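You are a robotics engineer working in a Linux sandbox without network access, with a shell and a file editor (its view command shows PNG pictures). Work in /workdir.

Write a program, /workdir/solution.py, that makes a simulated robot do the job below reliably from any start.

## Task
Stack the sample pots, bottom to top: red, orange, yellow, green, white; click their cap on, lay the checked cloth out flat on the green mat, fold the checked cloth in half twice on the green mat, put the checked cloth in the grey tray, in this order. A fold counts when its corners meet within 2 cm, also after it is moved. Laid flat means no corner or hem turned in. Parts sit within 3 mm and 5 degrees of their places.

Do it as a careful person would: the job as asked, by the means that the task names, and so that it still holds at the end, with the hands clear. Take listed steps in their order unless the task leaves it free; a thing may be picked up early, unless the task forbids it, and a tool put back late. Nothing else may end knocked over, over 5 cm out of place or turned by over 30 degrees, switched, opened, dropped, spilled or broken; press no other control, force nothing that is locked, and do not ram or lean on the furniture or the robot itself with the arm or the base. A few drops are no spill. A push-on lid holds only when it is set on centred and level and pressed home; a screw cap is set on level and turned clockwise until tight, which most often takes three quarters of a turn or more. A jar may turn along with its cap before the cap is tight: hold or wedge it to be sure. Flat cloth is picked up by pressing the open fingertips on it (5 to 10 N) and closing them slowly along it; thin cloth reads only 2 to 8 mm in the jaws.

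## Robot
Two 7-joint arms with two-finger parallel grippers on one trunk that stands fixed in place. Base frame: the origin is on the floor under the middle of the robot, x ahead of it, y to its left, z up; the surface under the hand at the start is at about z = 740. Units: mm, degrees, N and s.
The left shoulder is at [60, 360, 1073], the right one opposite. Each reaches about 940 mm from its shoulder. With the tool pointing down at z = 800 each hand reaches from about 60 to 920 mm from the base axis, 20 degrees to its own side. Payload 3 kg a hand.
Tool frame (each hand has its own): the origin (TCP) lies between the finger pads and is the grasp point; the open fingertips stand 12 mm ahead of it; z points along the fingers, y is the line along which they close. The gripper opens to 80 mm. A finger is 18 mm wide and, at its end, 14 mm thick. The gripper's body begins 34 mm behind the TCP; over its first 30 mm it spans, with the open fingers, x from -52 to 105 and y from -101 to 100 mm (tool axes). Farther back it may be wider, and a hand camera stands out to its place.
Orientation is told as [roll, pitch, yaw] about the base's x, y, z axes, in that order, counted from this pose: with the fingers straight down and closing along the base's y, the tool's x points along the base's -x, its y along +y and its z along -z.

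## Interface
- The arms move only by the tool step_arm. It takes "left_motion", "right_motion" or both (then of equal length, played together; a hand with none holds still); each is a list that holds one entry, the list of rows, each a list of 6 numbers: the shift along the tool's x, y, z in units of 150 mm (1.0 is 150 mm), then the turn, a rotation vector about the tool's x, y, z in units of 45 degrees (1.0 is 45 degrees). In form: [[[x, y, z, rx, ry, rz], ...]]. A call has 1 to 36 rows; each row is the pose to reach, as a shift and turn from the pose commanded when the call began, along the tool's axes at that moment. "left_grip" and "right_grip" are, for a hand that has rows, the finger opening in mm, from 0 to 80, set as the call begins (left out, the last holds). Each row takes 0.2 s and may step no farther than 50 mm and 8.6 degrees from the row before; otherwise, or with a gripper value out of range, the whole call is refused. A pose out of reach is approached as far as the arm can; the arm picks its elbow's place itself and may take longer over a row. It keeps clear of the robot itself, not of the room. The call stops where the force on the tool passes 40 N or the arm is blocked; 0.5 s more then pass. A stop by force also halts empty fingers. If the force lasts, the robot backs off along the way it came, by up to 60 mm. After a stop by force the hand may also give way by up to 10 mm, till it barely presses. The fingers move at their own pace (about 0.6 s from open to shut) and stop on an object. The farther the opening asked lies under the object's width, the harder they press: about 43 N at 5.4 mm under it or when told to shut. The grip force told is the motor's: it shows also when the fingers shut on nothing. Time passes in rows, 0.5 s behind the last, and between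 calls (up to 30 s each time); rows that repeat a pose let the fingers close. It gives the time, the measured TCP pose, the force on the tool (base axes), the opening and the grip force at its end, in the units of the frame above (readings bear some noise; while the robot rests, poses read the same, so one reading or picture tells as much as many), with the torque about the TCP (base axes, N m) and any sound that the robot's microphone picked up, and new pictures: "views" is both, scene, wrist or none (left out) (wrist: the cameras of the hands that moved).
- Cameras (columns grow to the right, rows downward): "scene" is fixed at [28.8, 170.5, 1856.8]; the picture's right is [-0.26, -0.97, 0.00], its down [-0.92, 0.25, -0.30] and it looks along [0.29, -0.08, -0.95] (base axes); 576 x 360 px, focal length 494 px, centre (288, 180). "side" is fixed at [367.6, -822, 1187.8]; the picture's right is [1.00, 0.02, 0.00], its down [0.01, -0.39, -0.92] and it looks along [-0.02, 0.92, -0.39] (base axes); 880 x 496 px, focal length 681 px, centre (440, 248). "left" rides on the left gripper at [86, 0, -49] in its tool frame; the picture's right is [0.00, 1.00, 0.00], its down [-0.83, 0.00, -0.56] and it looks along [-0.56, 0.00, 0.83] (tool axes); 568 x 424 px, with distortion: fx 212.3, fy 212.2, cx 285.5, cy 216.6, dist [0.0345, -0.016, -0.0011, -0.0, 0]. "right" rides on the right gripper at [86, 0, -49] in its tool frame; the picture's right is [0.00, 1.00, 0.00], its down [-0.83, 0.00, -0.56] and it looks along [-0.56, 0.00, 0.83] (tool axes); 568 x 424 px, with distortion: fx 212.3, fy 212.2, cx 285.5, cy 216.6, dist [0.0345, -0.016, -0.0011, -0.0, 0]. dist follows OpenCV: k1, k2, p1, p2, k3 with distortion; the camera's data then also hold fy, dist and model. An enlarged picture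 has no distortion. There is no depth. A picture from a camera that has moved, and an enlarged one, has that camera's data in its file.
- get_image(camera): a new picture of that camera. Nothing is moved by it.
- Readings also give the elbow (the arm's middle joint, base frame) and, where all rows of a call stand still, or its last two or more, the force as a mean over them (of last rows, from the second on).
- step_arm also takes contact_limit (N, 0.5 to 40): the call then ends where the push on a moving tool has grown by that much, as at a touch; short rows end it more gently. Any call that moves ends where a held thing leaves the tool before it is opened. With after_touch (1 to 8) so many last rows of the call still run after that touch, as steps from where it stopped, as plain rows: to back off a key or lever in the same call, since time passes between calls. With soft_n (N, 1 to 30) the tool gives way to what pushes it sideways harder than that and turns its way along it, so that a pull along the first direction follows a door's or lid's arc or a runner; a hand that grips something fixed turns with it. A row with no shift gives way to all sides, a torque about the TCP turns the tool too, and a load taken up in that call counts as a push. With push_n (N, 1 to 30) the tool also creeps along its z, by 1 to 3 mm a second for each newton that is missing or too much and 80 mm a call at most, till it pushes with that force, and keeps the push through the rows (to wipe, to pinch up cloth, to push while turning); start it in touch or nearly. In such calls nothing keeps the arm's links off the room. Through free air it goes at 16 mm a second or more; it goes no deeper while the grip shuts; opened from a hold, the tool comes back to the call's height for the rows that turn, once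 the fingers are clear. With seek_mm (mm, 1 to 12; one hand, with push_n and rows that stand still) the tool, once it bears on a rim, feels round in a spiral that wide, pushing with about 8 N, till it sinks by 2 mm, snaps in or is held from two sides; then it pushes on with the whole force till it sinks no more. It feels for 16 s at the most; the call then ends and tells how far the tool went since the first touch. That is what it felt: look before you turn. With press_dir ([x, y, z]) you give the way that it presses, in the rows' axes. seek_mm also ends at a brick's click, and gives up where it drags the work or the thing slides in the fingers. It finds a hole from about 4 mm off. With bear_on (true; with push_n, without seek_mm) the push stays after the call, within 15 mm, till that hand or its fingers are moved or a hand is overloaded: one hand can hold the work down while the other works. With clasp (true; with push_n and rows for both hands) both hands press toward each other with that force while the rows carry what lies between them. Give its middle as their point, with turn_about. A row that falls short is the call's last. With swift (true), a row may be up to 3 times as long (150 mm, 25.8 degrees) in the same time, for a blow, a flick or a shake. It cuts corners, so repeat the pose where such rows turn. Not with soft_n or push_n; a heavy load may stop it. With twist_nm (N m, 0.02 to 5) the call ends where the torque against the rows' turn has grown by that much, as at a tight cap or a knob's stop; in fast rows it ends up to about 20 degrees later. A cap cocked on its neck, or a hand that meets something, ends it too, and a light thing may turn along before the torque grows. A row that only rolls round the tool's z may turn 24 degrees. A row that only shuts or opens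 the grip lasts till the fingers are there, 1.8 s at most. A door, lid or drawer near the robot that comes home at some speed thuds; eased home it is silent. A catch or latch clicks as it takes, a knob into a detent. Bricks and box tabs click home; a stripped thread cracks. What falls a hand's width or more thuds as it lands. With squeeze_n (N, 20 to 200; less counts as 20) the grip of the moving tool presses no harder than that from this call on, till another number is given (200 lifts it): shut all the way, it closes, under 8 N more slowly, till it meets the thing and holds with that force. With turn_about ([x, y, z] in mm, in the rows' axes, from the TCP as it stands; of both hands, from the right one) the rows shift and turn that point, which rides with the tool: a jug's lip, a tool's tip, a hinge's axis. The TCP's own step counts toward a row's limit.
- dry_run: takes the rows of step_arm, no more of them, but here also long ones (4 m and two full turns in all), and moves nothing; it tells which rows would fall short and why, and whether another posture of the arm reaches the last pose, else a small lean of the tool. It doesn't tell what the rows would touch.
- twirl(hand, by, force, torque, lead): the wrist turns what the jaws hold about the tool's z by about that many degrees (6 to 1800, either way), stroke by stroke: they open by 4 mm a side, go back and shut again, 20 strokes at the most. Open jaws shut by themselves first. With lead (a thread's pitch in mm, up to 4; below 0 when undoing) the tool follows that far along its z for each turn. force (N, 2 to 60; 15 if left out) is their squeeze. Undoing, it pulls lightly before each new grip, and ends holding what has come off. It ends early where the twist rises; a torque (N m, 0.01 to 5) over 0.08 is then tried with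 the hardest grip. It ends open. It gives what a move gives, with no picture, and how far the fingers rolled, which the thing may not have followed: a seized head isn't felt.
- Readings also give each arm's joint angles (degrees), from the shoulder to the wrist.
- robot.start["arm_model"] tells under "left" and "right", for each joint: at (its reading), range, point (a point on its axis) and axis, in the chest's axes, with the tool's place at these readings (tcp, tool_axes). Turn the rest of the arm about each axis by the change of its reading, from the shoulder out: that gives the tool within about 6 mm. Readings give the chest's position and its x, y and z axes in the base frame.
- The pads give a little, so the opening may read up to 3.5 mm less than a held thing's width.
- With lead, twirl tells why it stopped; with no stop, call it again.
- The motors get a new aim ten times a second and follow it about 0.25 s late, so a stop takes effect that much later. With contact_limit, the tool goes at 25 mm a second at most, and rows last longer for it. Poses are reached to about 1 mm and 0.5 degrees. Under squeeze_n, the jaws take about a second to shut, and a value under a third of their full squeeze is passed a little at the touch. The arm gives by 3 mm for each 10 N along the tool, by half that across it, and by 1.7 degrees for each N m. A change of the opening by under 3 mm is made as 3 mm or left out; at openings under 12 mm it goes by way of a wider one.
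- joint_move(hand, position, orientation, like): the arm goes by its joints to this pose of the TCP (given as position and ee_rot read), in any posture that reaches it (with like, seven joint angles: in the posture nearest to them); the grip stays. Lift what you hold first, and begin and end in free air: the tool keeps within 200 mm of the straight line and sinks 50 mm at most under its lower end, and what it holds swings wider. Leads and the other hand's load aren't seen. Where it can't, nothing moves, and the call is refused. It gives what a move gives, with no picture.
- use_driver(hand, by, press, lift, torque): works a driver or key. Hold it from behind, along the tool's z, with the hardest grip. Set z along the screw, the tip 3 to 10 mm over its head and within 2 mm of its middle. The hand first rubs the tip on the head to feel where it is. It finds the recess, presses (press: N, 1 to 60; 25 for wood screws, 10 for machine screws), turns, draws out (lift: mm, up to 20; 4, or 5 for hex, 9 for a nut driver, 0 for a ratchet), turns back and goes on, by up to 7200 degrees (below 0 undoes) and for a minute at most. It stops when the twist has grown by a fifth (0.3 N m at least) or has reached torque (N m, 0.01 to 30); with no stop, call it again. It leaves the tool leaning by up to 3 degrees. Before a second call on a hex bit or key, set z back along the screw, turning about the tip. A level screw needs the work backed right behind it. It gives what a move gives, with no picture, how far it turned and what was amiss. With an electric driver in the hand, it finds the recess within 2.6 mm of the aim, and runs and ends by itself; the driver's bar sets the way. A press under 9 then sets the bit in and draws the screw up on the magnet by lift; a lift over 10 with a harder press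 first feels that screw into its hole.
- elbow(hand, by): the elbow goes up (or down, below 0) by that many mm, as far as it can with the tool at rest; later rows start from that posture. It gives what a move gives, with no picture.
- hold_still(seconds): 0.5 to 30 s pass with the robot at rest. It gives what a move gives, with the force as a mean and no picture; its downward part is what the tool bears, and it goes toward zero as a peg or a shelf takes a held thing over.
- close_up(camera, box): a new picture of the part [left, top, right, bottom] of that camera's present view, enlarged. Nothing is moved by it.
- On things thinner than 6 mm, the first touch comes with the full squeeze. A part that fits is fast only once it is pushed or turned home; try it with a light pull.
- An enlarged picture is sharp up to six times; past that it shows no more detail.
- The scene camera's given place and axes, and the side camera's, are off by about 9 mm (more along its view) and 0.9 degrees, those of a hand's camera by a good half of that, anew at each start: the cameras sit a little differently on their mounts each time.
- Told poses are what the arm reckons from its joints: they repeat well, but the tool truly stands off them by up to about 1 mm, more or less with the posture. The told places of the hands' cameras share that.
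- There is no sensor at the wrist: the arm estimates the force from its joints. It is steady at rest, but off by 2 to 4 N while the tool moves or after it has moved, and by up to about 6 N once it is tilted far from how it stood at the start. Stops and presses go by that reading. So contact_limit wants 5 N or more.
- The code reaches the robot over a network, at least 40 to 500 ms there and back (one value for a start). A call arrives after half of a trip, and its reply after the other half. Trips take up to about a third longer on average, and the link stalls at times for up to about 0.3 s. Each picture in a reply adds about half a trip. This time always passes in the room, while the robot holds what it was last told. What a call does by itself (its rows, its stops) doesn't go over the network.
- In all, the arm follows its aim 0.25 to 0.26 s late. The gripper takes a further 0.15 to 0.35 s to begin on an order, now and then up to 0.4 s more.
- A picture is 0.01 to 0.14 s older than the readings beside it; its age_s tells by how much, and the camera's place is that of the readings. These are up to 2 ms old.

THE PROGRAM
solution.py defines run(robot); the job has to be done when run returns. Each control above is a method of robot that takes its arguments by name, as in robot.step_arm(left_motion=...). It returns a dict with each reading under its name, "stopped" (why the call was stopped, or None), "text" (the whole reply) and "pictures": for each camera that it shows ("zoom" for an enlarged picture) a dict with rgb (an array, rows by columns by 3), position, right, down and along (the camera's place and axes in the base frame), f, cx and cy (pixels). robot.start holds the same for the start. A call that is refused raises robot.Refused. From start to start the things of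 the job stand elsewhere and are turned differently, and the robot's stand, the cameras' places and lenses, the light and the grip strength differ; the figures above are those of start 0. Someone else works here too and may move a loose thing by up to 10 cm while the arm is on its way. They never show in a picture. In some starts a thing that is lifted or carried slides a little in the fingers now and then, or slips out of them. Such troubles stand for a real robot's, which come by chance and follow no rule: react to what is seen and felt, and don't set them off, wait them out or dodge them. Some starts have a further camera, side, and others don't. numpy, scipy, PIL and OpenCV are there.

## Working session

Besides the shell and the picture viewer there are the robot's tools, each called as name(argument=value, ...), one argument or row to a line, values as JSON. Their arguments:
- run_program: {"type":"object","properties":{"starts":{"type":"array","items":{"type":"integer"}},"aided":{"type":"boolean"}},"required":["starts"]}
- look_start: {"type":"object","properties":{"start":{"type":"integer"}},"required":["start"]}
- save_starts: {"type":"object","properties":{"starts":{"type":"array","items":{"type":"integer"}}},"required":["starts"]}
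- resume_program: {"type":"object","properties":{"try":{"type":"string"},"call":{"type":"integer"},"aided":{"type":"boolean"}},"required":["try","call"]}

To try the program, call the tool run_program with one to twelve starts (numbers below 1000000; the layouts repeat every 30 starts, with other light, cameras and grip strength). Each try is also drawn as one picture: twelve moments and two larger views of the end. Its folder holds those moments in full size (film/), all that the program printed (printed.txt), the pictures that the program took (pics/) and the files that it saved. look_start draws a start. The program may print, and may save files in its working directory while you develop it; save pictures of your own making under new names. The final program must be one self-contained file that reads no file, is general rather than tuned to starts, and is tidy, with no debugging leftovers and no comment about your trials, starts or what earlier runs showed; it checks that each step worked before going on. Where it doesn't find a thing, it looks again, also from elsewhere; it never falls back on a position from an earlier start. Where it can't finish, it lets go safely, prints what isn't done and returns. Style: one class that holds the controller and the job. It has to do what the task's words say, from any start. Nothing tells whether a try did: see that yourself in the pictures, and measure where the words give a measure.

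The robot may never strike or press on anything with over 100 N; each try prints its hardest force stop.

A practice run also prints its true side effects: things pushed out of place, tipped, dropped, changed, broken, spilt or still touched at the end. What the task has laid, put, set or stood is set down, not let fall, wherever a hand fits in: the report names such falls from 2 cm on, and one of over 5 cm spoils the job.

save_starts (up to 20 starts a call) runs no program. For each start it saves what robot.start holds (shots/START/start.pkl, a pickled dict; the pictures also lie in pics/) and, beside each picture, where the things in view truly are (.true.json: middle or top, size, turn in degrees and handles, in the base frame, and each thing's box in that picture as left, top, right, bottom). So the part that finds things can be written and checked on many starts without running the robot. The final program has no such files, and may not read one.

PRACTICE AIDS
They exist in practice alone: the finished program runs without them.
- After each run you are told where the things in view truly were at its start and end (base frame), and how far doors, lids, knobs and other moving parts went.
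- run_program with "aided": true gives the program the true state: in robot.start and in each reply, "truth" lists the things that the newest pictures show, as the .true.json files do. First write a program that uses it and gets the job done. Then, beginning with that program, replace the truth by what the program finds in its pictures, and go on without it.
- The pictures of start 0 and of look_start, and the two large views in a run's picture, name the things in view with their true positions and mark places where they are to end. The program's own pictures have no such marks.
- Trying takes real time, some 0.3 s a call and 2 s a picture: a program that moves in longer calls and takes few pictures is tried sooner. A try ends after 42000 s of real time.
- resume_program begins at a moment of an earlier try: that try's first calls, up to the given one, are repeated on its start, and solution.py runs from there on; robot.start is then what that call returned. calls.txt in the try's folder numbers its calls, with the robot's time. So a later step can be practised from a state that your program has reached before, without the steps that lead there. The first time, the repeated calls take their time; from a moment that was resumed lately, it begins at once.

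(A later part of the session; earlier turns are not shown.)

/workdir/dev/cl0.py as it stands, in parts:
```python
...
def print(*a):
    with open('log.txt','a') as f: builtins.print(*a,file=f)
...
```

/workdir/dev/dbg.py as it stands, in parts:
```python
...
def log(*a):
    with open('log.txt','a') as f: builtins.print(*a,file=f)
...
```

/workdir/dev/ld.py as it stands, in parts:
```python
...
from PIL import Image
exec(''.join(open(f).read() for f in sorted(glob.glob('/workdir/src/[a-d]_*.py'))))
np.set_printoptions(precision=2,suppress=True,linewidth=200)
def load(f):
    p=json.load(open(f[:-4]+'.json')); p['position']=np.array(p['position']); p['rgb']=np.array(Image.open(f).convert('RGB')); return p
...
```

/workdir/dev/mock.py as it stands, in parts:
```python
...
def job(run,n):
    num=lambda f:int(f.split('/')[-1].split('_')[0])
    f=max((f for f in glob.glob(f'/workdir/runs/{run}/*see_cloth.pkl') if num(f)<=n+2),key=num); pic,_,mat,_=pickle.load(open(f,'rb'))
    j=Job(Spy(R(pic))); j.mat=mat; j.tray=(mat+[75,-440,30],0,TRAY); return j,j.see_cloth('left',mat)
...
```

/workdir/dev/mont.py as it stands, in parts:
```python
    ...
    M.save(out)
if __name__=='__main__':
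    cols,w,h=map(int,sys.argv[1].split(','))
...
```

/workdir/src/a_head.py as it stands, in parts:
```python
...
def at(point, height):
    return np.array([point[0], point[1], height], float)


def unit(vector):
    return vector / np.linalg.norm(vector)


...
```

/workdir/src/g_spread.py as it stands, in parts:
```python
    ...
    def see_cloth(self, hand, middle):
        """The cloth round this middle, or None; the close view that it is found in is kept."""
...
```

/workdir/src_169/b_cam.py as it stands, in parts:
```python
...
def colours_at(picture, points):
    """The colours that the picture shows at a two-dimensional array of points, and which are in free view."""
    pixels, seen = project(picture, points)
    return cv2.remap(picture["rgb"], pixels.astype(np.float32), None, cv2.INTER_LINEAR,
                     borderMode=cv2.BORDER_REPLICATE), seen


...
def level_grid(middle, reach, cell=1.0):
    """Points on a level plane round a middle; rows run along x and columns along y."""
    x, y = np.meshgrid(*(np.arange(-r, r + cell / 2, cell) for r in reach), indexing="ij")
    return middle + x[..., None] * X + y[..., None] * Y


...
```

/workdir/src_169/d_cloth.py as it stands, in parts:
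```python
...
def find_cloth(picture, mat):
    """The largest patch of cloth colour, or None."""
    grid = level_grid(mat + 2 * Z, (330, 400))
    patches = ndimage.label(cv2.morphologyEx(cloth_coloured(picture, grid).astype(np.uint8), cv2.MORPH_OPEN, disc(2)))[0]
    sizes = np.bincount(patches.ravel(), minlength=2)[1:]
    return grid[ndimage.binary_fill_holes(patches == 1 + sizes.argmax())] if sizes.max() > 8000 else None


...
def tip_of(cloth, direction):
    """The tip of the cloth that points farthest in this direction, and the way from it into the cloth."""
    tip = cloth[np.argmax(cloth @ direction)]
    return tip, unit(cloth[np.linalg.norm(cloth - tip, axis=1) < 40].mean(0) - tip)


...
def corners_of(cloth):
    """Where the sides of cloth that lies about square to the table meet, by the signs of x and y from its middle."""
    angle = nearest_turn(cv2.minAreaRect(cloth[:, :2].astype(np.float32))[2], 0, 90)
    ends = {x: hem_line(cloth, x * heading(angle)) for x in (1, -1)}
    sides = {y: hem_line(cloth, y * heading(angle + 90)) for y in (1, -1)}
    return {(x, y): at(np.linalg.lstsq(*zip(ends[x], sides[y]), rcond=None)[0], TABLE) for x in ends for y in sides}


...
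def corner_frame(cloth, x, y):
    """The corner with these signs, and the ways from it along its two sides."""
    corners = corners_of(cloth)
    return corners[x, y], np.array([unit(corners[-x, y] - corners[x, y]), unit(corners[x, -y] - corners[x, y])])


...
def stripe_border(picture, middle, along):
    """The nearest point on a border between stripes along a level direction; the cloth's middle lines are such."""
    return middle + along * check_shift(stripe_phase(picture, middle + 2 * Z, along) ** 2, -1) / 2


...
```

View /workdir/pics/m.png

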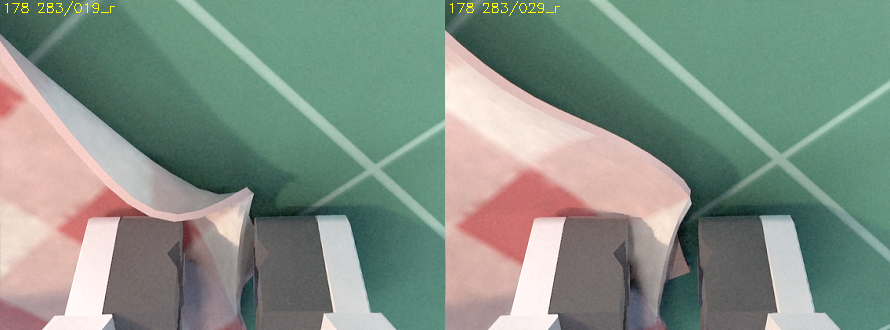

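```bash
cd /workdir && python3 - <<'EOF'
import glob,re,numpy as np
for f in sorted(glob.glob('runs/173*/log.txt')):
    on=False; out=[]; prev=None
    for l in open(f):
        if l.startswith(('DO lay','DO tips')): on=True; out.append('\n  L'); prev=None
        elif l.startswith('DO fold_first'): out.append('F1'); prev=None; on=2
        elif l.startswith(('DO fl','DO fold_s','DO shake')): on=False
        elif l.startswith('DO u'):
            p=np.array(l[6:-2].split(),float); nl=p[0]<450 and p[1]>300; out.append('U' if nl else 'u'); prev=None
        elif l.startswith('DO insp'): out.append('i')
        elif on and l.startswith('#') and 'limit at' in l: out.append('!')
        elif on and l.startswith('#') and l.split()[2].startswith('smooth'):
            p=np.array(re.search(r'l\[(.*?)\]',l).group(1).split(),float)
            if p[2]<762: out.append('S' if np.linalg.norm(p[:2]-c[k,:2])<30 else 's'); prev=None
        m=re.search(r'(\[\[.*\]\])',l) if l.startswith(('cloth')) else None
        if m and on:
            c=np.array(eval(m.group(1)))
            if on==1: k=np.argmax(c[:,1]-c[:,0])
            if prev!=c[k,2]: out.append(str(c[k,2]-740))
            prev=c[k,2]
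    print(f[5:17],' '.join(out))
EOF
```

```text
173_start276 
  L 6 U ! u 4 s 4 i u u 3 s s 3 i F1 11 
  L 3 U u 3 
  L 11 U u 5 s s s 5 s s 5 i F1 17
173_start279 
  L 9 U u 4 
  L 5 U u ! 4 s s s s 4 s s s S 4 
  L 8 U ! ! u 9 s S 8 s s 8 i U 2 i F1 5 
  L 8 U ! ! u 6 S 8 i U ! ! ! 3 S 4 i u 4 F1 5
173_start280 
  L 15 U u 2 
  L 6 U u 1 s 1 s 1 
  L 9 U u 5 s s S 6 s 6 i u 6 i F1 7 
  L 5 U ! u 4 S s 3 S s 3 
  L 2 U u 4 s s s 4 s s 4 i F1 10
173_start281 
  L 9 U u 4 S s 7 s S 7 
  L 1 U ! u 3 s s S 2 s S 2 i F1 9 
  L 9 U u 11 S s 8 i u 8 s 8 i U 1 F1 5
173_start282 
  L 10 U u 2 S s 5 s 5 
  L 7 U u 4 s s 4 s s 4 i u 4 i 
  L 10 U ! ! u 9 S 6 i u U ! ! ! 5 s 5 i F1 7 
  L 5 U u 3 
  L 7 U u 11 S s 6 s 6 i U 2 i F1 4
173_start283 
  L 17 U u 3 s 3 s s 3 i F1 5 
  L 4 U u 2 s S 3 s S 3 i F1 5 
  L 1 U ! u 1 S s 1 S 1 
  L 1 U u 1 s 1 s 1 i F1
173_start284 
  L 5 U u 9 S 6 S 6 
  L 7 U u 6 s s 6 s s 6 i u 6 
  L 14 U ! u 13 S 7 S 7 
  L 13 U ! u 13 s 13 s 13 i U ! 5 i u 6 
  L 14 U ! ! u 12 S 8 S 8 
  L 9 U ! ! u 7 s s 7 s 7 i F1 18 
  L 4 U u
173_start285 
  L 3 U u 3 s s 3 s 3 i u 3 i F1 15 
  L 3 U ! ! u 1 s s s 1 s 1 i F1 8
173_start286 
  L 8 U u 2 s 2 s 2 
  L 19 U u 21 S s 16 s 16 15 i u U ! u 4 i u 4 F1 8
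173_start287 
  L 4 U u 2 s 2 s 2 i F1 15 
  L 4 U ! u 1 i u 1 i F1 14 
  L 9 U u
173_start288 
  L 9 U u 11 S 8 S 8 i u 8 i F1 10 
  L 12 U u 5 s s 5 s s 5 i u 5 i F1 17 
  L 7 U ! 1 s s 1 s 1 i u 1 i F1
173_start289 F1 2 
  L 11 U u 2 s 2 s 2 i F1 10
```

```bash
cd /workdir && cat > dev/uc.py <<'EOF'
import glob,re,numpy as np,sys
rows=[]
for f in sorted(sum([glob.glob(f'runs/{k}*/log.txt') for k in sys.argv[1:]],[])):
    pend=[]; insp=False
    for l in open(f):
        if l.startswith(('DO lay','DO tips')): insp=False
        if l.startswith('DO insp'): insp=True
        if l.startswith('#'): n=l.split()[0]
        if l.startswith('DO u'):
            p=np.array(l[6:-2].split(),float); k=np.linalg.norm(c-p,axis=1).argmin()
            s=np.sign(c[k]-c.mean(0))[:2]/2**.5
            pend.append(dict(f=f[5:17]+n,kind=('N' if s[0]<0 else 'F')+('L' if s[1]>0 else 'R')+('i' if insp else ''),k=k,s=s,p=p,c=c[k],op=op,F=''))
        if pend and 'limit at' in l: pend[-1]['F']+='!'
        m=re.search(r'(\[\[.*\]\]) ([\d.]+)',l) if l.startswith(('cloth')) else None
        if m:
            c=np.array(eval(m.group(1))); op=float(m.group(2))
            for r in pend: r['a']=c[r['k']]; rows.append(r)
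            pend=[]
for kind in sorted({r['kind'] for r in rows}):
    print(kind)
    L=[((r['p']-r['a'])[:2]@r['s'],(r['p']-r['c'])[:2]@r['s'],(r['p']-r['c'])[:2]@[r['s'][1],-r['s'][0]],r['c'][2]-740,r['a'][2]-740,r['F']) for r in rows if r['kind']==kind and r['op']>.95]
    print('  '.join('[%.0f/%.0f %+.0f %d>%d%s]'%(x[1],x[0],*x[2:]) for x in sorted(L,key=lambda x:x[1])))
EOF
python3 dev/uc.py 16 173
```

```text
FLi
[2/3 -2 3>1]  [3/3 +0 4>1]  [4/-1 -1 8>8]  [4/-1 +1 10>2]  [4/-0 +0 9>5]  [5/5 +1 6>1]  [5/0 -0 8>8]  [5/5 +1 8>1]  [6/2 +4 10>6]  [7/1 -0 13>9]  [9/5 -1 17>15]
FRi
[3/1 -3 7>1]  [4/4 -2 6>1]  [4/2 -2 7>4]  [4/6 -2 7>1]  [5/-1 -1 8>1]  [5/-3 -3 8>1]  [5/4 -3 7>1]  [6/4 -2 9>4]  [6/1 -3 8>1]  [7/0 -2 10>5]  [7/1 -5 11>9]
NL
[3/1 -1 1>1]  [4/2 +1 1>1]  [4/-10 -2 3>1!!]  [4/-3 +1 4>1!]  [4/-6 -2 6>4!]  [5/1 -0 4>5]  [5/7 -2 4>2]  [6/3 +3 6>1]  [6/3 -1 4>2]  [6/4 +3 7>4]  [6/1 -0 2>4]  [7/1 -2 7>1!!]  [7/5 +2 3>1]  [7/8 +2 1>3!]  [8/8 -3 3>3]  [8/10 +4 5>4]  [8/5 -1 11>2]  [8/4 +1 4>2!]  [9/2 -0 4>1!]  [9/10 +2 8>2]  [10/2 -1 11>5]  [10/6 -4 12>5]  [10/6 +2 7>6]  [11/10 -3 9>7!!]  [12/17 +1 5>4!]  [12/3 +3 1>1]  [12/3 +2 15>7]  [13/14 +2 9>4]  [13/14 +3 8>6!!]  [14/16 +0 10>9!!]  [15/19 +1 9>11]  [15/12 +0 13>13!]  [15/11 +0 7>3]  [16/14 +2 7>8]  [16/14 +0 5>9]  [16/18 -1 7>7]  [16/12 +2 8>9!!]  [17/13 -3 1>1!]  [18/3 -0 9>5]  [18/21 +1 7>11]  [18/5 +4 17>3]  [18/3 +1 15>5]  [19/6 +5 17>3]  [20/21 -1 1>1!]  [21/15 -0 10>2]  [21/14 +5 9>10]  [22/17 -1 16>15]  [22/16 -1 9>11]  [24/24 +4 1>1!!]  [24/18 +0 14>12!!]  [25/15 -2 14>13!]  [33/5 -6 7>5]  [36/23 +0 19>21]
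NLi
[4/1 -2 8>1]  [4/2 -0 6>5!!!]  [4/2 -2 6>2]  [5/-2 -1 8>2]  [5/2 -1 8>3!!!]  [5/-5 -5 15>4!]  [5/-5 -5 13>5!]
NR
[3/3 -2 6>1]  [3/0 -1 2>1]  [4/4 +0 2>1]  [4/-2 -4 3>1]  [4/2 -0 5>1]  [5/-1 -1 4>1]  [5/4 -1 3>1]  [5/0 -6 4>1]  [6/-0 -0 2>1]  [6/-1 -1 4>1]  [6/-1 -2 6>1]  [6/2 -1 7>2]  [6/-1 -1 6>1]  [6/8 -0 10>5!]  [6/2 -1 5>1]  [7/7 -1 1>1]  [7/-3 -4 5>1]  [7/1 -2 1>1]  [8/6 -0 9>7]  [8/4 -3 12>8]  [8/3 -1 3>1]  [8/3 -3 1>1]  [8/2 +1 7>3]  [8/13 +2 7>2]  [8/18 -2 1>1]  [8/5 -0 7>3]  [8/5 -1 9>5]  [9/1 -2 4>1]  [9/5 -1 1>2]  [9/3 -2 7>4]  [9/4 -0 10>5]  [10/6 -2 9>5]  [10/-2 -9 5>2]  [10/2 -3 11>5]  [11/14 -3 3>7]  [11/6 -3 11>8]  [11/7 -1 10>5]  [12/15 -4 6>1]  [12/8 -1 13>1]  [12/4 -1 13>5]  [12/17 -1 9>8]  [13/19 -6 11>14]  [14/6 -2 11>5]  [15/4 +3 14>5]  [15/-3 -7 14>9]  [16/2 +1 16>4]  [16/3 +0 16>4]  [18/5 -1 14>6]  [33/1 +6 31>1]  [34/7 +1 10>4]  [41/23 +1 13>19]  [47/2 -27 14>1]
NRi
[3/0 +1 7>5]  [4/-4 -1 7>7]  [4/-1 +4 18>1]  [4/1 +1 9>1]  [5/2 +1 10>1]  [5/4 +1 7>1]
```

```bash
cd /workdir && cat dev/mock.py | head -40; ls runs/173_start284 | head -30; cat > dev/nl.py <<'EOF'
import glob,re,sys,pickle
exec(''.join(open(f).read() for f in sorted(glob.glob('/workdir/src/[a-d]_*.py'))))
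cases=[]
for f in sorted(glob.glob('runs/16*/log.txt')+glob.glob('runs/173*/log.txt')):
    pend=[]; insp=False; d=f[:-8]
    pk=sorted((int(p.split('/')[-1].split('_')[0]),p) for p in glob.glob(d+'/*see_cloth.pkl'))
    for l in open(f):
        if l.startswith(('DO lay','DO tips')): insp=False
        if l.startswith('DO insp'): insp=True
        if l.startswith('#'): n=int(l.split()[0][1:])
        if l.startswith('DO u') and not insp:
            p=np.array(l[6:-2].split(),float); k=np.linalg.norm(c-p,axis=1).argmin()
            pend.append(dict(f=d[5:].replace('start','')+f'#{nn}',side=np.sign(c[k,1]-c[:,1].mean()),k=k,p=p,c=c[k],op=op,pk=[q for i,q in pk if i==nn+2][0]))
        m=re.search(r'(\[\[.*\]\]) ([\d.]+)',l) if l.startswith(('cloth')) else None
        if m:
            c=np.array(eval(m.group(1))); op=float(m.group(2)); nn=n
            for r in pend: r['a']=c[r['k']]; r['pk2']=[q for i,q in pk if i==nn+2][0]; cases.append(r)
            pend=[]
cases=[r for r in cases if r['op']>.95]
for r in cases: r['out']=unit(np.array([-1,r['side'],0.]))
def tile(pk,r,marks,R=60,S=1.6):
    pic=pickle.load(open(pk,'rb'))[0]; mid=at(r['c'],742)-25*r['out']
    g=level_grid(mid,(R,R),1/S); im=np.ascontiguousarray(colours_at(pic,g)[0][::-1,::-1,::-1])
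    for p,col in marks: cv2.circle(im,(int((R-(p[1]-mid[1]))*S),int((R-(p[0]-mid[0]))*S)),3,col,-1)
    return im
if __name__=='__main__':
    L=sorted([r for r in cases if r['side']>0],key=lambda r:-(r['p']-r['a'])@r['out'])[:16]
    ims=[]
    for r in L:
        a=tile(r['pk'],r,[(r['p'],(255,0,0)),(r['c'],(0,255,255))]); b=tile(r['pk2'],r,[(r['p'],(255,0,0)),(r['a'],(0,255,255))])
        cv2.putText(a,f"{r['f']} z{r['c'][2]-740}",(2,186),0,.42,(255,255,255)); cv2.putText(b,f"z{r['a'][2]-740}",(2,186),0,.42,(255,255,255)); ims.append(np.hstack([a,b]))
    cv2.imwrite('pics/m.png',np.vstack([np.hstack(ims[i:i+4]) for i in range(0,16,4)]))
EOF
python3 dev/nl.py
```

```text
import os,sys,pickle,glob
src=open('/workdir/solution.py').read(); os.makedirs('/tmp/mock',exist_ok=True); os.chdir('/tmp/mock'); os.system('rm -f /tmp/mock/*'); exec(src)
class R:
    Refused=KeyError
    def __init__(s,pic):
        s.pic=pic; s.start={'time_s':1.,'text':'','stopped':None}
        for h in HANDS: s.start.update({h+'_position':[500,300*SIDE[h],1000],h+'_ee_rot':[0,0,0],h+'_force':[0,0,0],h+'_opening':80,h+'_gripper_force':30,h+'_joint angles':[0]*7})
        s.s=dict(s.start)
    def step_arm(s,**k):
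        for h in HANDS:
            if h+'_motion' in k:
                r=np.array(k[h+'_motion'][0][-1]); ro,pi,ya=s.s[h+'_ee_rot']; A=tool(ya,pi,ro)
                s.s[h+'_position']=list(np.array(s.s[h+'_position'])+A@r[:3]*150); B=A@turn(r[3:]*45)@np.diag([-1.,1,-1])
                s.s[h+'_ee_rot']=list(Rotation.from_matrix(B).as_euler('xyz',degrees=True))
            if h+'_grip' in k: assert h+'_motion' in k; s.s[h+'_opening']=max(4,round(k[h+'_grip'],1))
        return dict(s.s)
    def get_image(s,camera): return {'pictures':{camera:s.pic}}
    def close_up(s,camera,box): return {'pictures':{'zoom':s.pic}}
def job(run,n):
    num=lambda f:int(f.split('/')[-1].split('_')[0])
    f=max((f for f in glob.glob(f'/workdir/runs/{run}/*see_cloth.pkl') if num(f)<=n+2),key=num); pic,_,mat,_=pickle.load(open(f,'rb'))
    j=Job(Spy(R(pic))); j.mat=mat; j.tray=(mat+[75,-440,30],0,TRAY); return j,j.see_cloth('left',mat)
exec(sys.argv[1]); os.system('cut -c1-170 log.txt')
002_get_bearings.pkl
004_get_bearings.pkl
006_get_bearings.pkl
008_get_bearings.pkl
010_get_bearings.pkl
013_get_bearings.pkl
015_get_bearings.pkl
017_get_bearings.pkl
020_locate_tray.pkl
022_locate_parts.pkl
024_sight.pkl
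035_sight.pkl
037_locate_parts.pkl
045_locate_parts.pkl
057_locate_parts.pkl
059_locate_parts.pkl
061_sight.pkl
068_sight.pkl
074_sight.pkl
076_locate_parts.pkl
078_sight.pkl
085_sight.pkl
091_sight.pkl
093_locate_parts.pkl
095_sight.pkl
102_sight.pkl
108_sight.pkl
110_locate_parts.pkl
112_sight.pkl
119_sight.pkl
```

View /workdir/pics/m.png

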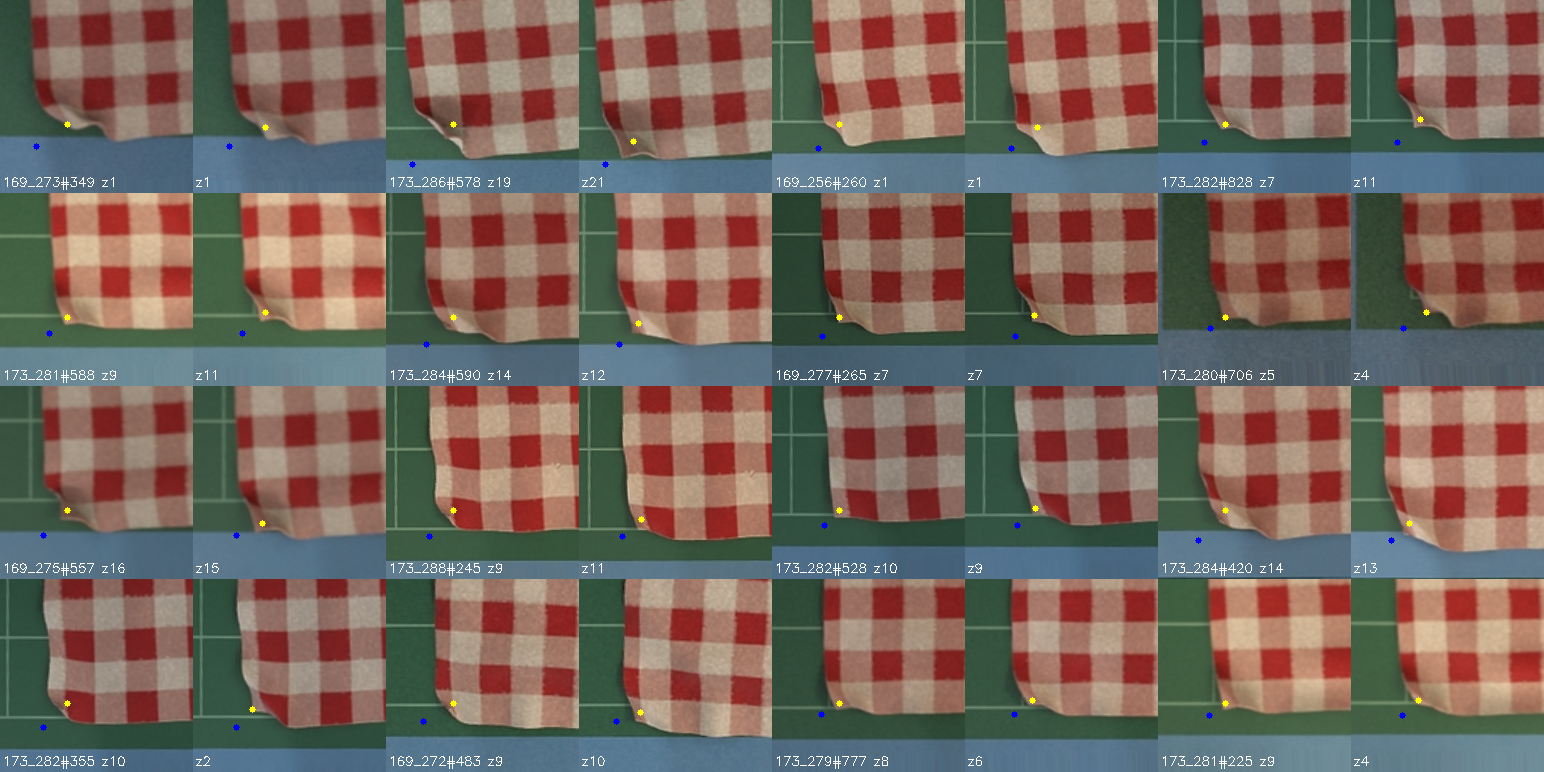

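```bash
cd /workdir && cat > dev/nl2.py <<'EOF'
__name__='x'; exec(open('/workdir/dev/nl.py').read())
def by_stripes(pic,cloth,side):
    corner,sides=corner_frame(cloth,-1,side)
    insets=np.array([56,46.])
    spot=corner+(insets+3)@sides
    for way in sides: spot=stripe_border(pic,spot,way)
    return spot-insets@sides
ims=[]
for r in cases:
    pic,_,mat,_=pickle.load(open(r['pk'],'rb')); cl=find_cloth(pic,mat); s=int(r['side'])
    r['e']=[r['p'],corners_of(cl)[-1,s],by_stripes(pic,cl,s),tip_of(cl,r['out'])[0]]
    pic2=pickle.load(open(r['pk2'],'rb'))[0]; cl2=find_cloth(pic2,mat); r['e2']=by_stripes(pic2,cl2,s)
pickle.dump(cases,open('/tmp/cases.pkl','wb'))
for s in (1,-1):
  print('side',s)
  for r in sorted([r for r in cases if r['side']==s],key=lambda r:-(r['p']-r['a'])@r['out']):
    lat=np.cross(Z,r['out'])
    print(r['f'],'z %2d>%2d'%(r['c'][2]-740,r['a'][2]-740),'from before',*['%3.0f(%+2.0f)'%((e-r['c'])@r['out'],(e-r['c'])@lat) for e in r['e']],'| moved %3.0f'%((r['a']-r['c'])@r['out']),'stripes after %3.0f'%((r['e2']-r['a'])@r['out']))
EOF
python3 dev/nl2.py
```

```text
side 1
169_273#349 z  1> 1 from before  24(-4)  23(-4)  16(-4)   5(-18) | moved  -1 stripes after  17
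173_286#578 z 19>21 from before  36(-0)  35(-0)  29(-0)  11(-24) | moved  13 stripes after  17
169_256#260 z  1> 1 from before  20(+1)  19(+0)  13(+1)   6(-6) | moved  -1 stripes after  18
173_282#828 z  7>11 from before  18(-1)  18(-2)  11(-0)   4(-2) | moved  -3 stripes after  14
173_281#588 z  9>11 from before  15(-1)  13(-1)   7(-0)   4(-1) | moved  -4 stripes after  12
173_284#590 z 14>12 from before  24(-0)  26(-2)  18(-1)   8(-4) | moved   6 stripes after  13
169_277#265 z  7> 7 from before  16(+1)  15(+1)  10(+1)   3(+0) | moved  -1 stripes after  13
173_280#706 z  5> 4 from before  12(-1)  11(-2)   6(-2)   1(-1) | moved  -6 stripes after  13
169_275#557 z 16>15 from before  22(+1)  20(+1)  14(+3)   7(+0) | moved   5 stripes after  13
173_288#245 z  9>11 from before  22(+1)  19(+1)  13(+0)   7(+6) | moved   6 stripes after  10
173_282#528 z 10> 9 from before  14(-0)  10(-1)   4(+0)   5(-2) | moved  -2 stripes after   8
173_284#420 z 14>13 from before  25(+2)  27(-0)  20(+1)   8(+3) | moved  10 stripes after  18
173_282#355 z 10> 2 from before  21(+0)  18(+0)  13(+1)   7(+0) | moved   6 stripes after   7
169_272#483 z  9>10 from before  21(-5)  20(-6)  15(-3)   6(+7) | moved   7 stripes after  14
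173_279#777 z  8> 6 from before  13(-3)  13(-3)   7(-2)   4(-0) | moved  -1 stripes after  12
173_281#225 z  9> 4 from before  13(-2)  12(-2)   5(-1)   3(-0) | moved  -1 stripes after  11
169_270#524 z  7> 8 from before  16(-2)  16(-2)   9(-0)   4(-1) | moved   2 stripes after  12
173_284#260 z  5> 9 from before  16(-0)  16(-0)   9(-0)   2(+1) | moved   2 stripes after  13
173_283#882 z  1> 1 from before  17(+3)  19(+3)  12(+1)   0(-11) | moved   4 stripes after  12
173_279#419 z  8> 9 from before  16(-2)  17(-2)  11(-1)   3(-0) | moved   4 stripes after  10
173_284#487 z 13>13 from before  15(-0)  14(-2)   9(+1)   7(+1) | moved   4 stripes after   7
169_271#240 z  7> 3 from before  15(-0)  14(-0)   8(+1)   3(-1) | moved   4 stripes after  10
173_279#328 z  5> 4 from before   8(-4)   7(-5)   1(-3)   3(-0) | moved  -2 stripes after   5
173_286#511 z  8> 2 from before   9(-2)   5(-5)   3(-1)   4(+0) | moved  -1 stripes after   5
173_284#657 z  9> 7 from before  11(+3)  10(+3)   5(+5)   5(+1) | moved   1 stripes after   4
173_281#299 z  1> 3 from before   7(-2)   5(-3)  -0(-1)  -0(-1) | moved  -1 stripes after   4
173_285#290 z  3> 3 from before   8(+3)   3(+5)  -2(+5)   3(+0) | moved   0 stripes after   2
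173_283#542 z  4> 2 from before   5(+2)   6(+2)   1(+1)   0(-1) | moved  -2 stripes after   3
173_284#327 z  7> 6 from before  10(-2)   7(-2)   2(+1)   3(-2) | moved   4 stripes after   4
173_283#240 z 17> 3 from before  19(-5)  19(-4)  13(-5)   9(-1) | moved  13 stripes after   1
173_288#589 z 12> 5 from before  10(+4)   7(+6)   2(+8)   6(+0) | moved   4 stripes after  -2
169_278#433 z 17> 3 from before  18(-4)  17(-4)  11(-2)   9(+1) | moved  13 stripes after   0
169_259#434 z  7> 5 from before  33(+6)  31(+6)  27(+7)  17(-5) | moved  28 stripes after  -1
169_257#239 z  3> 1 from before   7(-2)   6(-2)   1(-0)   2(+1) | moved   2 stripes after   1
173_289#643 z 11> 2 from before   8(+1)   8(+1)   4(+5)   6(-0) | moved   4 stripes after   0
169_273#416 z  4> 2 from before   8(-1)   5(-1)  -5(-3)   2(-3) | moved   4 stripes after  -0
173_282#426 z  7> 4 from before   6(-3)   4(-4)   5(-1)   3(-1) | moved   3 stripes after   2
169_258#262 z 15> 5 from before  18(-1)  21(-0)  12(-0)   9(-8) | moved  15 stripes after   2
173_280#357 z  6> 1 from before   6(-3)   3(-4)  -2(-1)   3(-1) | moved   2 stripes after  -0
169_275#490 z 15> 7 from before  12(-2)   5(-3)   5(-1)   7(-3) | moved   9 stripes after  -2
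169_274#268 z  1> 1 from before  12(-3)  14(-3)   7(-2)  -0(-1) | moved   9 stripes after   2
173_280#424 z  9> 5 from before  18(+0)  18(+2)  11(+2)   6(-2) | moved  15 stripes after   2
173_287#238 z  4> 2 from before   6(+1)   2(+2)  -4(+2)   2(-1) | moved   4 stripes after  -4
173_276#763 z 11> 5 from before  10(+1)   8(+1)   6(+3)   6(-1) | moved   7 stripes after   2
173_283#954 z  1> 1 from before   4(-1)   2(-2)  -2(-0)  -1(-1) | moved   1 stripes after  -2
173_287#560 z  4> 1 from before   9(+0)   8(+0)   1(+1)   1(-1) | moved   6 stripes after  -2
173_288#906 z  7> 1 from before   7(+2)   6(+0)   0(+1)   4(-1) | moved   6 stripes after  -5
169_259#367 z  1> 1 from before   3(+1)   2(+0)  -3(+2)  -1(+0) | moved   2 stripes after  -4
169_256#331 z  4> 5 from before   5(+0)   2(+1)   3(+2)   2(-0) | moved   4 stripes after  -3
173_280#781 z  2> 4 from before   6(+0)   4(+0)  -3(+1)   1(-0) | moved   6 stripes after  -1
169_270#246 z  4> 1 from before   4(-1)   4(-1)  -3(+0)   2(-1) | moved   7 stripes after  -4
173_276#407 z  6> 4 from before   4(+2)   4(+2)   1(+4)   1(-0) | moved  10 stripes after  -4
173_285#658 z  3> 1 from before   4(+2)   4(+2)  -3(+2)   2(+1) | moved  14 stripes after  -5
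side -1
173_276#407 z 13>19 from before  41(-1)  38(-1)  32(-3)  17(+14) | moved  18 stripes after  14
173_288#589 z 11>14 from before  13(+6)  10(+6)   5(+3)   6(+1) | moved  -6 stripes after  13
173_285#658 z  1> 1 from before   8(+2)   6(+3)  -0(+2)   0(-1) | moved -10 stripes after   8
173_285#290 z  9> 8 from before  12(+1)  11(+1)   4(+2)   5(-1) | moved  -4 stripes after   9
173_280#781 z  6> 1 from before  12(+4)   9(+4)   5(+2)   0(-0) | moved  -4 stripes after  10
173_280#357 z  3> 7 from before  11(+3)  10(+4)   4(+4)  -0(+1) | moved  -4 stripes after  11
173_284#657 z  7> 2 from before   8(-2)   7(-1)   1(-1)   2(-0) | moved  -5 stripes after   5
173_279#328 z 10> 5 from before   6(+0)  11(+3)   3(-0)   5(+1) | moved  -1 stripes after   4
169_259#434 z 13> 1 from before  12(+1)   9(+1)   6(-4)   8(+1) | moved   4 stripes after   8
173_276#763 z  1> 1 from before   7(+1)   5(+1)  -1(-1)  -0(+0) | moved  -1 stripes after   1
173_282#426 z 10> 5 from before  11(+1)  10(+2)   4(+1)   3(+0) | moved   4 stripes after   1
169_259#367 z 10> 4 from before  34(-1)  33(-1)  26(-2)  18(+7) | moved  28 stripes after  -1
173_287#238 z 11> 5 from before  14(+2)  10(+3)   4(+2)   6(-1) | moved   8 stripes after   1
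173_287#560 z  9> 5 from before  10(+2)   7(+2)   2(+1)   3(+1) | moved   4 stripes after   2
173_284#260 z 11> 8 from before  11(+3)  10(+2)   4(-1)   5(+2) | moved   5 stripes after   2
173_286#578 z  9> 7 from before   8(+0)   4(+2)   1(+0)   4(-1) | moved   2 stripes after  -1
169_278#433 z  1> 2 from before   9(+1)   8(+2)   2(-1)   0(-1) | moved   4 stripes after   3
173_281#588 z  9> 5 from before   8(+1)   5(-1)   4(-3)   5(+0) | moved   3 stripes after  -0
173_289#643 z 14> 6 from before  18(+1)  14(+3)  10(+0)   9(-2) | moved  13 stripes after  -1
173_282#528 z  7> 3 from before   8(+0)   6(+1)   0(-1)   4(+1) | moved   4 stripes after  -0
169_270#246 z 10> 5 from before   9(+0)   9(+1)   2(+0)   5(-0) | moved   5 stripes after   1
173_284#487 z  2> 1 from before   4(-0)   1(+0)  -4(-2)  -2(-0) | moved  -1 stripes after  -2
173_284#590 z 12> 8 from before   8(+3)  -6(-3) -15(+6)   5(+1) | moved   4 stripes after   1
173_281#299 z 14> 5 from before  15(-3)  13(-3)   8(-4)  10(-2) | moved  11 stripes after   0
169_277#265 z  3> 1 from before   5(+1)   3(+1)  -1(-1)   0(+0) | moved   1 stripes after  -2
173_286#511 z 13> 5 from before  12(+1)   9(+1)   6(+1)   7(-0) | moved   8 stripes after   3
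173_282#828 z  6> 1 from before   3(+2)   2(+2)  -3(-0)   1(+1) | moved   0 stripes after  -1
169_275#490 z 16> 4 from before  16(-0)  15(+1)   8(+0)  10(+1) | moved  13 stripes after  -2
169_273#416 z  1> 1 from before   8(+3)   5(+3)  -2(+2)   0(-0) | moved   5 stripes after  -2
169_272#483 z  7> 4 from before   9(+2)   9(+1)   6(-3)   3(+1) | moved   6 stripes after   1
169_273#349 z  3> 1 from before   8(+1)   7(+2)   1(-2)   0(-2) | moved   5 stripes after   0
173_282#355 z  7> 2 from before   6(+1)   6(+0)  -1(-0)   3(+0) | moved   4 stripes after   0
173_281#225 z  7> 3 from before   8(-1)   3(+1)   2(-3)   4(-0) | moved   6 stripes after   1
169_256#331 z 11> 5 from before  10(+3)   7(+3)   1(+2)   4(+1) | moved   8 stripes after   0
173_280#706 z  5> 1 from before   6(+1)   4(+1)  -2(-1)   1(+1) | moved   4 stripes after  -0
173_279#777 z  5> 1 from before   4(+0)   2(+1)  -4(-3)   0(+1) | moved   2 stripes after  -4
173_279#419 z 14> 1 from before  47(+27)  41(+27)  42(+24)  21(+13) | moved  45 stripes after  -2
173_283#954 z 16> 4 from before  16(-1)  14(+0)   9(-2)   9(-2) | moved  14 stripes after  -0
169_257#239 z 31> 1 from before  33(-6)  38(-4)  30(-7)  19(-2) | moved  32 stripes after   2
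173_283#240 z  1> 1 from before   7(+2)   6(+2)   1(+0)  -2(+1) | moved   6 stripes after  -0
173_288#245 z  4> 1 from before   9(+2)   6(+2)   1(+1)   2(-0) | moved   8 stripes after   2
173_284#327 z  2> 1 from before   3(+1)   2(+1)  -3(-0)  -0(-0) | moved   3 stripes after  -2
169_271#240 z  4> 1 from before   5(+6)   4(+5)  -1(+3)  -0(+1) | moved   5 stripes after  -1
169_275#557 z  2> 1 from before   6(+0)   3(-1)  -1(-3)  -1(-0) | moved   6 stripes after  -2
173_283#882 z  6> 1 from before   6(+2)   1(+3)  -2(+0)   1(-0) | moved   6 stripes after  -2
173_283#542 z  6> 1 from before   6(+1)   2(+2)  -2(-1)   1(-1) | moved   7 stripes after  -2
169_256#260 z  4> 1 from before   5(+1)   1(+3)  -2(+1)   0(+0) | moved   6 stripes after  -2
169_270#524 z  4> 1 from before   6(+1)   8(+2)   2(-0)   1(-0) | moved   7 stripes after   1
169_258#262 z  5> 2 from before  10(+9)   2(+12)  -7(+17)   1(+3) | moved  11 stripes after   1
169_274#268 z  3> 1 from before   4(+4)   0(+4)  -1(-1)  -1(+0) | moved   6 stripes after  -4
173_284#420 z 14> 9 from before  15(+7)   8(+9)  -2(+14)  12(+6) | moved  18 stripes after   4
173_280#424 z  5> 1 from before   7(+4)   6(+3)   1(+0)   0(-0) | moved  10 stripes after  -1
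```

```bash
cd /workdir && cat > dev/nl3.py <<'EOF'
import pickle,re,numpy as np
cases=pickle.load(open('/tmp/cases.pkl','rb'))
for s,h in ((1,'l'),(-1,'r')):
  print(h)
  for r in sorted([r for r in cases if r['side']==s],key=lambda r:-(r['e2']-r['a'])@r['out']):
    d,n=r['f'].split('#'); L=open('runs/'+d.replace('_','_start')+'/log.txt').read().split('\n')
    i=[k for k,l in enumerate(L) if l.startswith(f'#{n} ')][0]; a=max(k for k in range(i) if L[k].startswith(('DO lay','DO tips')))
    c=np.array(eval(re.search(r'(\[\[.*\]\])',[l for l in L[:a] if l.startswith('cloth')][-1]).group(1)))[r['k']]
    def get(fn): return [re.search(r' '+h+r'\[(.*?)\] \[(.*?)\] F(\S+) o(\S+) g(\S+)',l) for l in L[a:i] if l.startswith('#') and l.split()[2].startswith(fn) and f' {h}[' in l]
    g=get('gather'); p=get('pinch'); st=get('stretch'); rg=get('regrip')
    print(r['f'],'short %3.0f>%3.0f'%((r['e'][2]-r['c'])@r['out'],(r['e2']-r['a'])@r['out']),'z0',c[2]-740,'yaw',g[0].group(2).split()[2],'F',*[m.group(3).split('.')[0] for m in g],'| o',g[-1].group(4),p[-1].group(4),st[-1].group(4),'g',st[-1].group(5),len(rg)//2,[l.split()[2] for l in L[a:i] if l.startswith('edge '+h)])
EOF
python3 dev/nl3.py | awk 'NR<=18 || (NR>=40 && NR<=66) || NR>98'
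```

```text
l
173_284#420 short  20> 18 z0 1 yaw 131.7 F 6 6 6 6 6 4 | o 2.6 2.9 2.9 g 20 0 ['-0.8']
169_256#260 short  13> 18 z0 10 yaw 130.1 F 4 4 4 4 3 3 | o 2.4 2.4 2.4 g 19 0 ['1.3']
173_286#578 short  29> 17 z0 3 yaw 129.9 F 6 4 3 4 6 4 | o 2.7 2.7 2.7 g 20 0 ['0.2']
169_273#349 short  16> 17 z0 10 yaw 129.3 F 6 6 5 4 4 5 | o 3.4 2.6 2.6 g 18 0 ['0.2']
169_272#483 short  15> 14 z0 1 yaw 130.8 F 5 5 5 4 4 5 | o 2.3 2.0 2.0 g 20 0 ['0.3']
173_282#828 short  11> 14 z0 6 yaw 130.4 F 6 4 4 4 5 6 | o 3.2 2.6 2.6 g 19 0 ['2.2']
169_277#265 short  10> 13 z0 10 yaw 131.2 F 5 5 4 5 6 7 | o 2.5 2.7 2.5 g 18 0 ['1.2']
173_284#590 short  18> 13 z0 1 yaw 131.7 F 5 5 5 6 5 7 | o 3.4 2.9 2.9 g 17 0 ['0.2']
173_284#260 short   9> 13 z0 9 yaw 132.6 F 6 5 5 5 5 7 | o 3.4 2.6 2.6 g 17 0 ['5.2']
169_275#557 short  14> 13 z0 1 yaw 131. F 7 7 6 5 5 5 | o 2.8 2.8 2.8 g 16 0 ['-1.8']
173_280#706 short   6> 13 z0 11 yaw 122.5 F 6 5 5 6 6 5 | o 2.1 2.1 2.1 g 23 0 ['2.2']
173_281#588 short   7> 12 z0 8 yaw 136.5 F 7 5 8 6 9 8 | o 3.1 2.7 2.7 g 20 0 ['2.2']
173_283#882 short  12> 12 z0 17 yaw 129.1 F 6 6 6 9 7 9 | o 2.3 2.5 2.5 g 22 0 ['2.2']
169_270#524 short   9> 12 z0 5 yaw 129.8 F 7 5 5 4 4 6 | o 2.4 2.8 2.6 g 20 0 ['1.2']
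173_279#777 short   7> 12 z0 9 yaw 134.7 F 6 6 5 6 6 9 | o 2.3 2.7 2.7 g 20 0 ['2.3']
173_281#225 short   5> 11 z0 12 yaw 135. F 5 6 4 4 5 6 | o 2.9 2.5 2.5 g 19 0 ['2.2']
173_288#245 short  13> 10 z0 2 yaw 128. F 5 6 5 6 6 7 | o 1.9 2.0 2.0 g 22 0 ['1.2']
169_273#416 short  -5> -0 z0 8 yaw 130.7 F 6 6 5 5 7 5 | o 1.9 1.9 1.9 g 20 0 ['0.2']
173_280#357 short  -2> -0 z0 6 yaw 119.4 F 6 7 6 5 6 6 | o 1.9 1.9 1.9 g 23 0 ['0.2']
169_259#434 short  27> -1 z0 1 yaw 135. F 3 3 2 4 6 4 | o 3.0 2.8 2.6 g 19 0 ['-1.8']
173_280#781 short  -3> -1 z0 6 yaw 129.8 F 7 6 7 8 7 7 | o 2.7 1.9 1.9 g 24 0 ['-0.8']
173_288#589 short   2> -2 z0 3 yaw 132.5 F 8 8 8 8 7 8 | o 2.9 1.9 1.9 g 17 0 ['-2.8']
173_287#560 short   1> -2 z0 8 yaw 130.1 F 3 3 3 3 4 6 | o 2.0 2.0 2.0 g 18 0 ['3.2']
169_275#490 short   5> -2 z0 1 yaw 131.2 F 5 5 6 7 5 5 | o 1.8 2.0 2.0 g 16 0 ['0.2']
173_283#954 short  -2> -2 z0 8 yaw 132.8 F 8 8 10 9 10 8 | o 1.9 1.9 1.9 g 22 0 ['-0.8']
169_256#331 short   3> -3 z0 6 yaw 132.4 F 6 4 4 6 5 5 | o 1.9 1.9 1.9 g 20 0 ['-0.8']
173_276#407 short   1> -4 z0 6 yaw 130.8 F 8 8 7 7 8 7 | o 2.0 2.0 2.0 g 20 0 ['1.3']
169_259#367 short  -3> -4 z0 8 yaw 128.2 F 4 5 4 3 5 7 | o 1.8 2.0 1.8 g 20 0 ['1.2']
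169_270#246 short  -3> -4 z0 8 yaw 130.3 F 6 5 6 6 5 6 | o 2.0 2.0 1.8 g 18 0 ['1.2']
173_287#238 short  -4> -4 z0 5 yaw 141.5 F 6 7 6 7 8 10 | o 1.8 2.0 1.8 g 18 0 ['0.2']
173_288#906 short   0> -5 z0 13 yaw 133.1 F 6 5 6 6 5 6 | o 2.5 2.0 1.9 g 21 0 ['4.2']
173_285#658 short  -3> -5 z0 11 yaw 128.3 F 6 6 7 7 8 10 | o 1.9 1.9 1.9 g 21 0 ['5.2']
r
173_276#407 short  32> 14 z0 1 yaw 41.5 F 7 6 6 6 6 6 | o 2.8 2.4 2.4 g 20 0 ['1.2']
173_288#589 short   5> 13 z0 8 yaw 53. F 7 5 7 6 7 7 | o 2.9 2.6 2.6 g 20 0 ['-1.8']
173_280#357 short   4> 11 z0 12 yaw 19.9 F 8 8 6 7 8 9 | o 2.5 2.5 2.5 g 23 0 ['10.2']
173_280#781 short   5> 10 z0 4 yaw 48. F 9 8 7 7 7 9 | o 2.3 2.1 1.9 g 24 0 ['0.2']
173_285#290 short   4>  9 z0 5 yaw 64.5 F 6 6 6 6 1 6 | o 2.9 2.6 2.6 g 20 0 ['1.2']
173_285#658 short  -0>  8 z0 15 yaw 41.6 F 7 7 7 6 7 6 | o 1.9 1.9 1.9 g 21 0 ['4.2']
169_259#434 short   6>  8 z0 1 yaw 45.2 F 6 5 4 5 7 6 | o 2.0 2.2 2.0 g 20 0 ['-1.8']
173_284#657 short   1>  5 z0 16 yaw 45.7 F 4 5 3 2 4 5 | o 3.1 2.6 2.6 g 18 0 ['8.3']
173_279#328 short   3>  4 z0 11 yaw 45.9 F 7 6 7 6 6 6 | o 2.3 2.7 2.7 g 20 0 ['0.2']
173_284#420 short  -2>  4 z0 1 yaw 47. F 6 6 6 5 5 7 | o 2.6 2.4 2.4 g 18 0 ['-2.8']
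169_278#433 short   2>  3 z0 4 yaw 42.6 F 8 7 7 8 6 6 | o 2.0 2.0 2.0 g 17 0 ['4.2']
173_284#487 short  -4> -2 z0 12 yaw 45.9 F 4 4 5 6 5 4 | o 1.9 1.9 1.9 g 19 0 ['5.2']
169_277#265 short  -1> -2 z0 11 yaw 37.6 F 5 4 4 5 6 6 | o 2.2 1.9 1.9 g 17 0 ['5.2']
169_275#490 short   8> -2 z0 4 yaw 42.7 F 6 5 6 6 6 6 | o 2.4 2.6 2.6 g 16 0 ['4.2']
173_284#327 short  -3> -2 z0 10 yaw 48.8 F 3 3 4 4 3 6 | o 1.9 2.2 2.2 g 19 0 ['2.2']
173_283#542 short  -2> -2 z0 1 yaw 53.7 F 7 7 7 7 7 9 | o 1.7 1.9 1.9 g 23 0 ['1.2']
169_256#260 short  -2> -2 z0 1 yaw 38.1 F 7 7 6 6 6 6 | o 1.9 1.9 1.9 g 20 0 ['0.2']
169_275#557 short  -1> -2 z0 9 yaw 47.7 F 7 6 7 7 7 7 | o 3.0 2.2 1.8 g 16 0 ['3.2']
169_274#268 short  -1> -4 z0 11 yaw 33.6 F 7 6 7 5 6 6 | o 2.0 2.0 2.0 g 17 0 ['8.2']
173_279#777 short  -4> -4 z0 12 yaw 40. F 7 7 7 6 6 6 | o 2.0 2.0 2.0 g 20 0 ['6.2']
```

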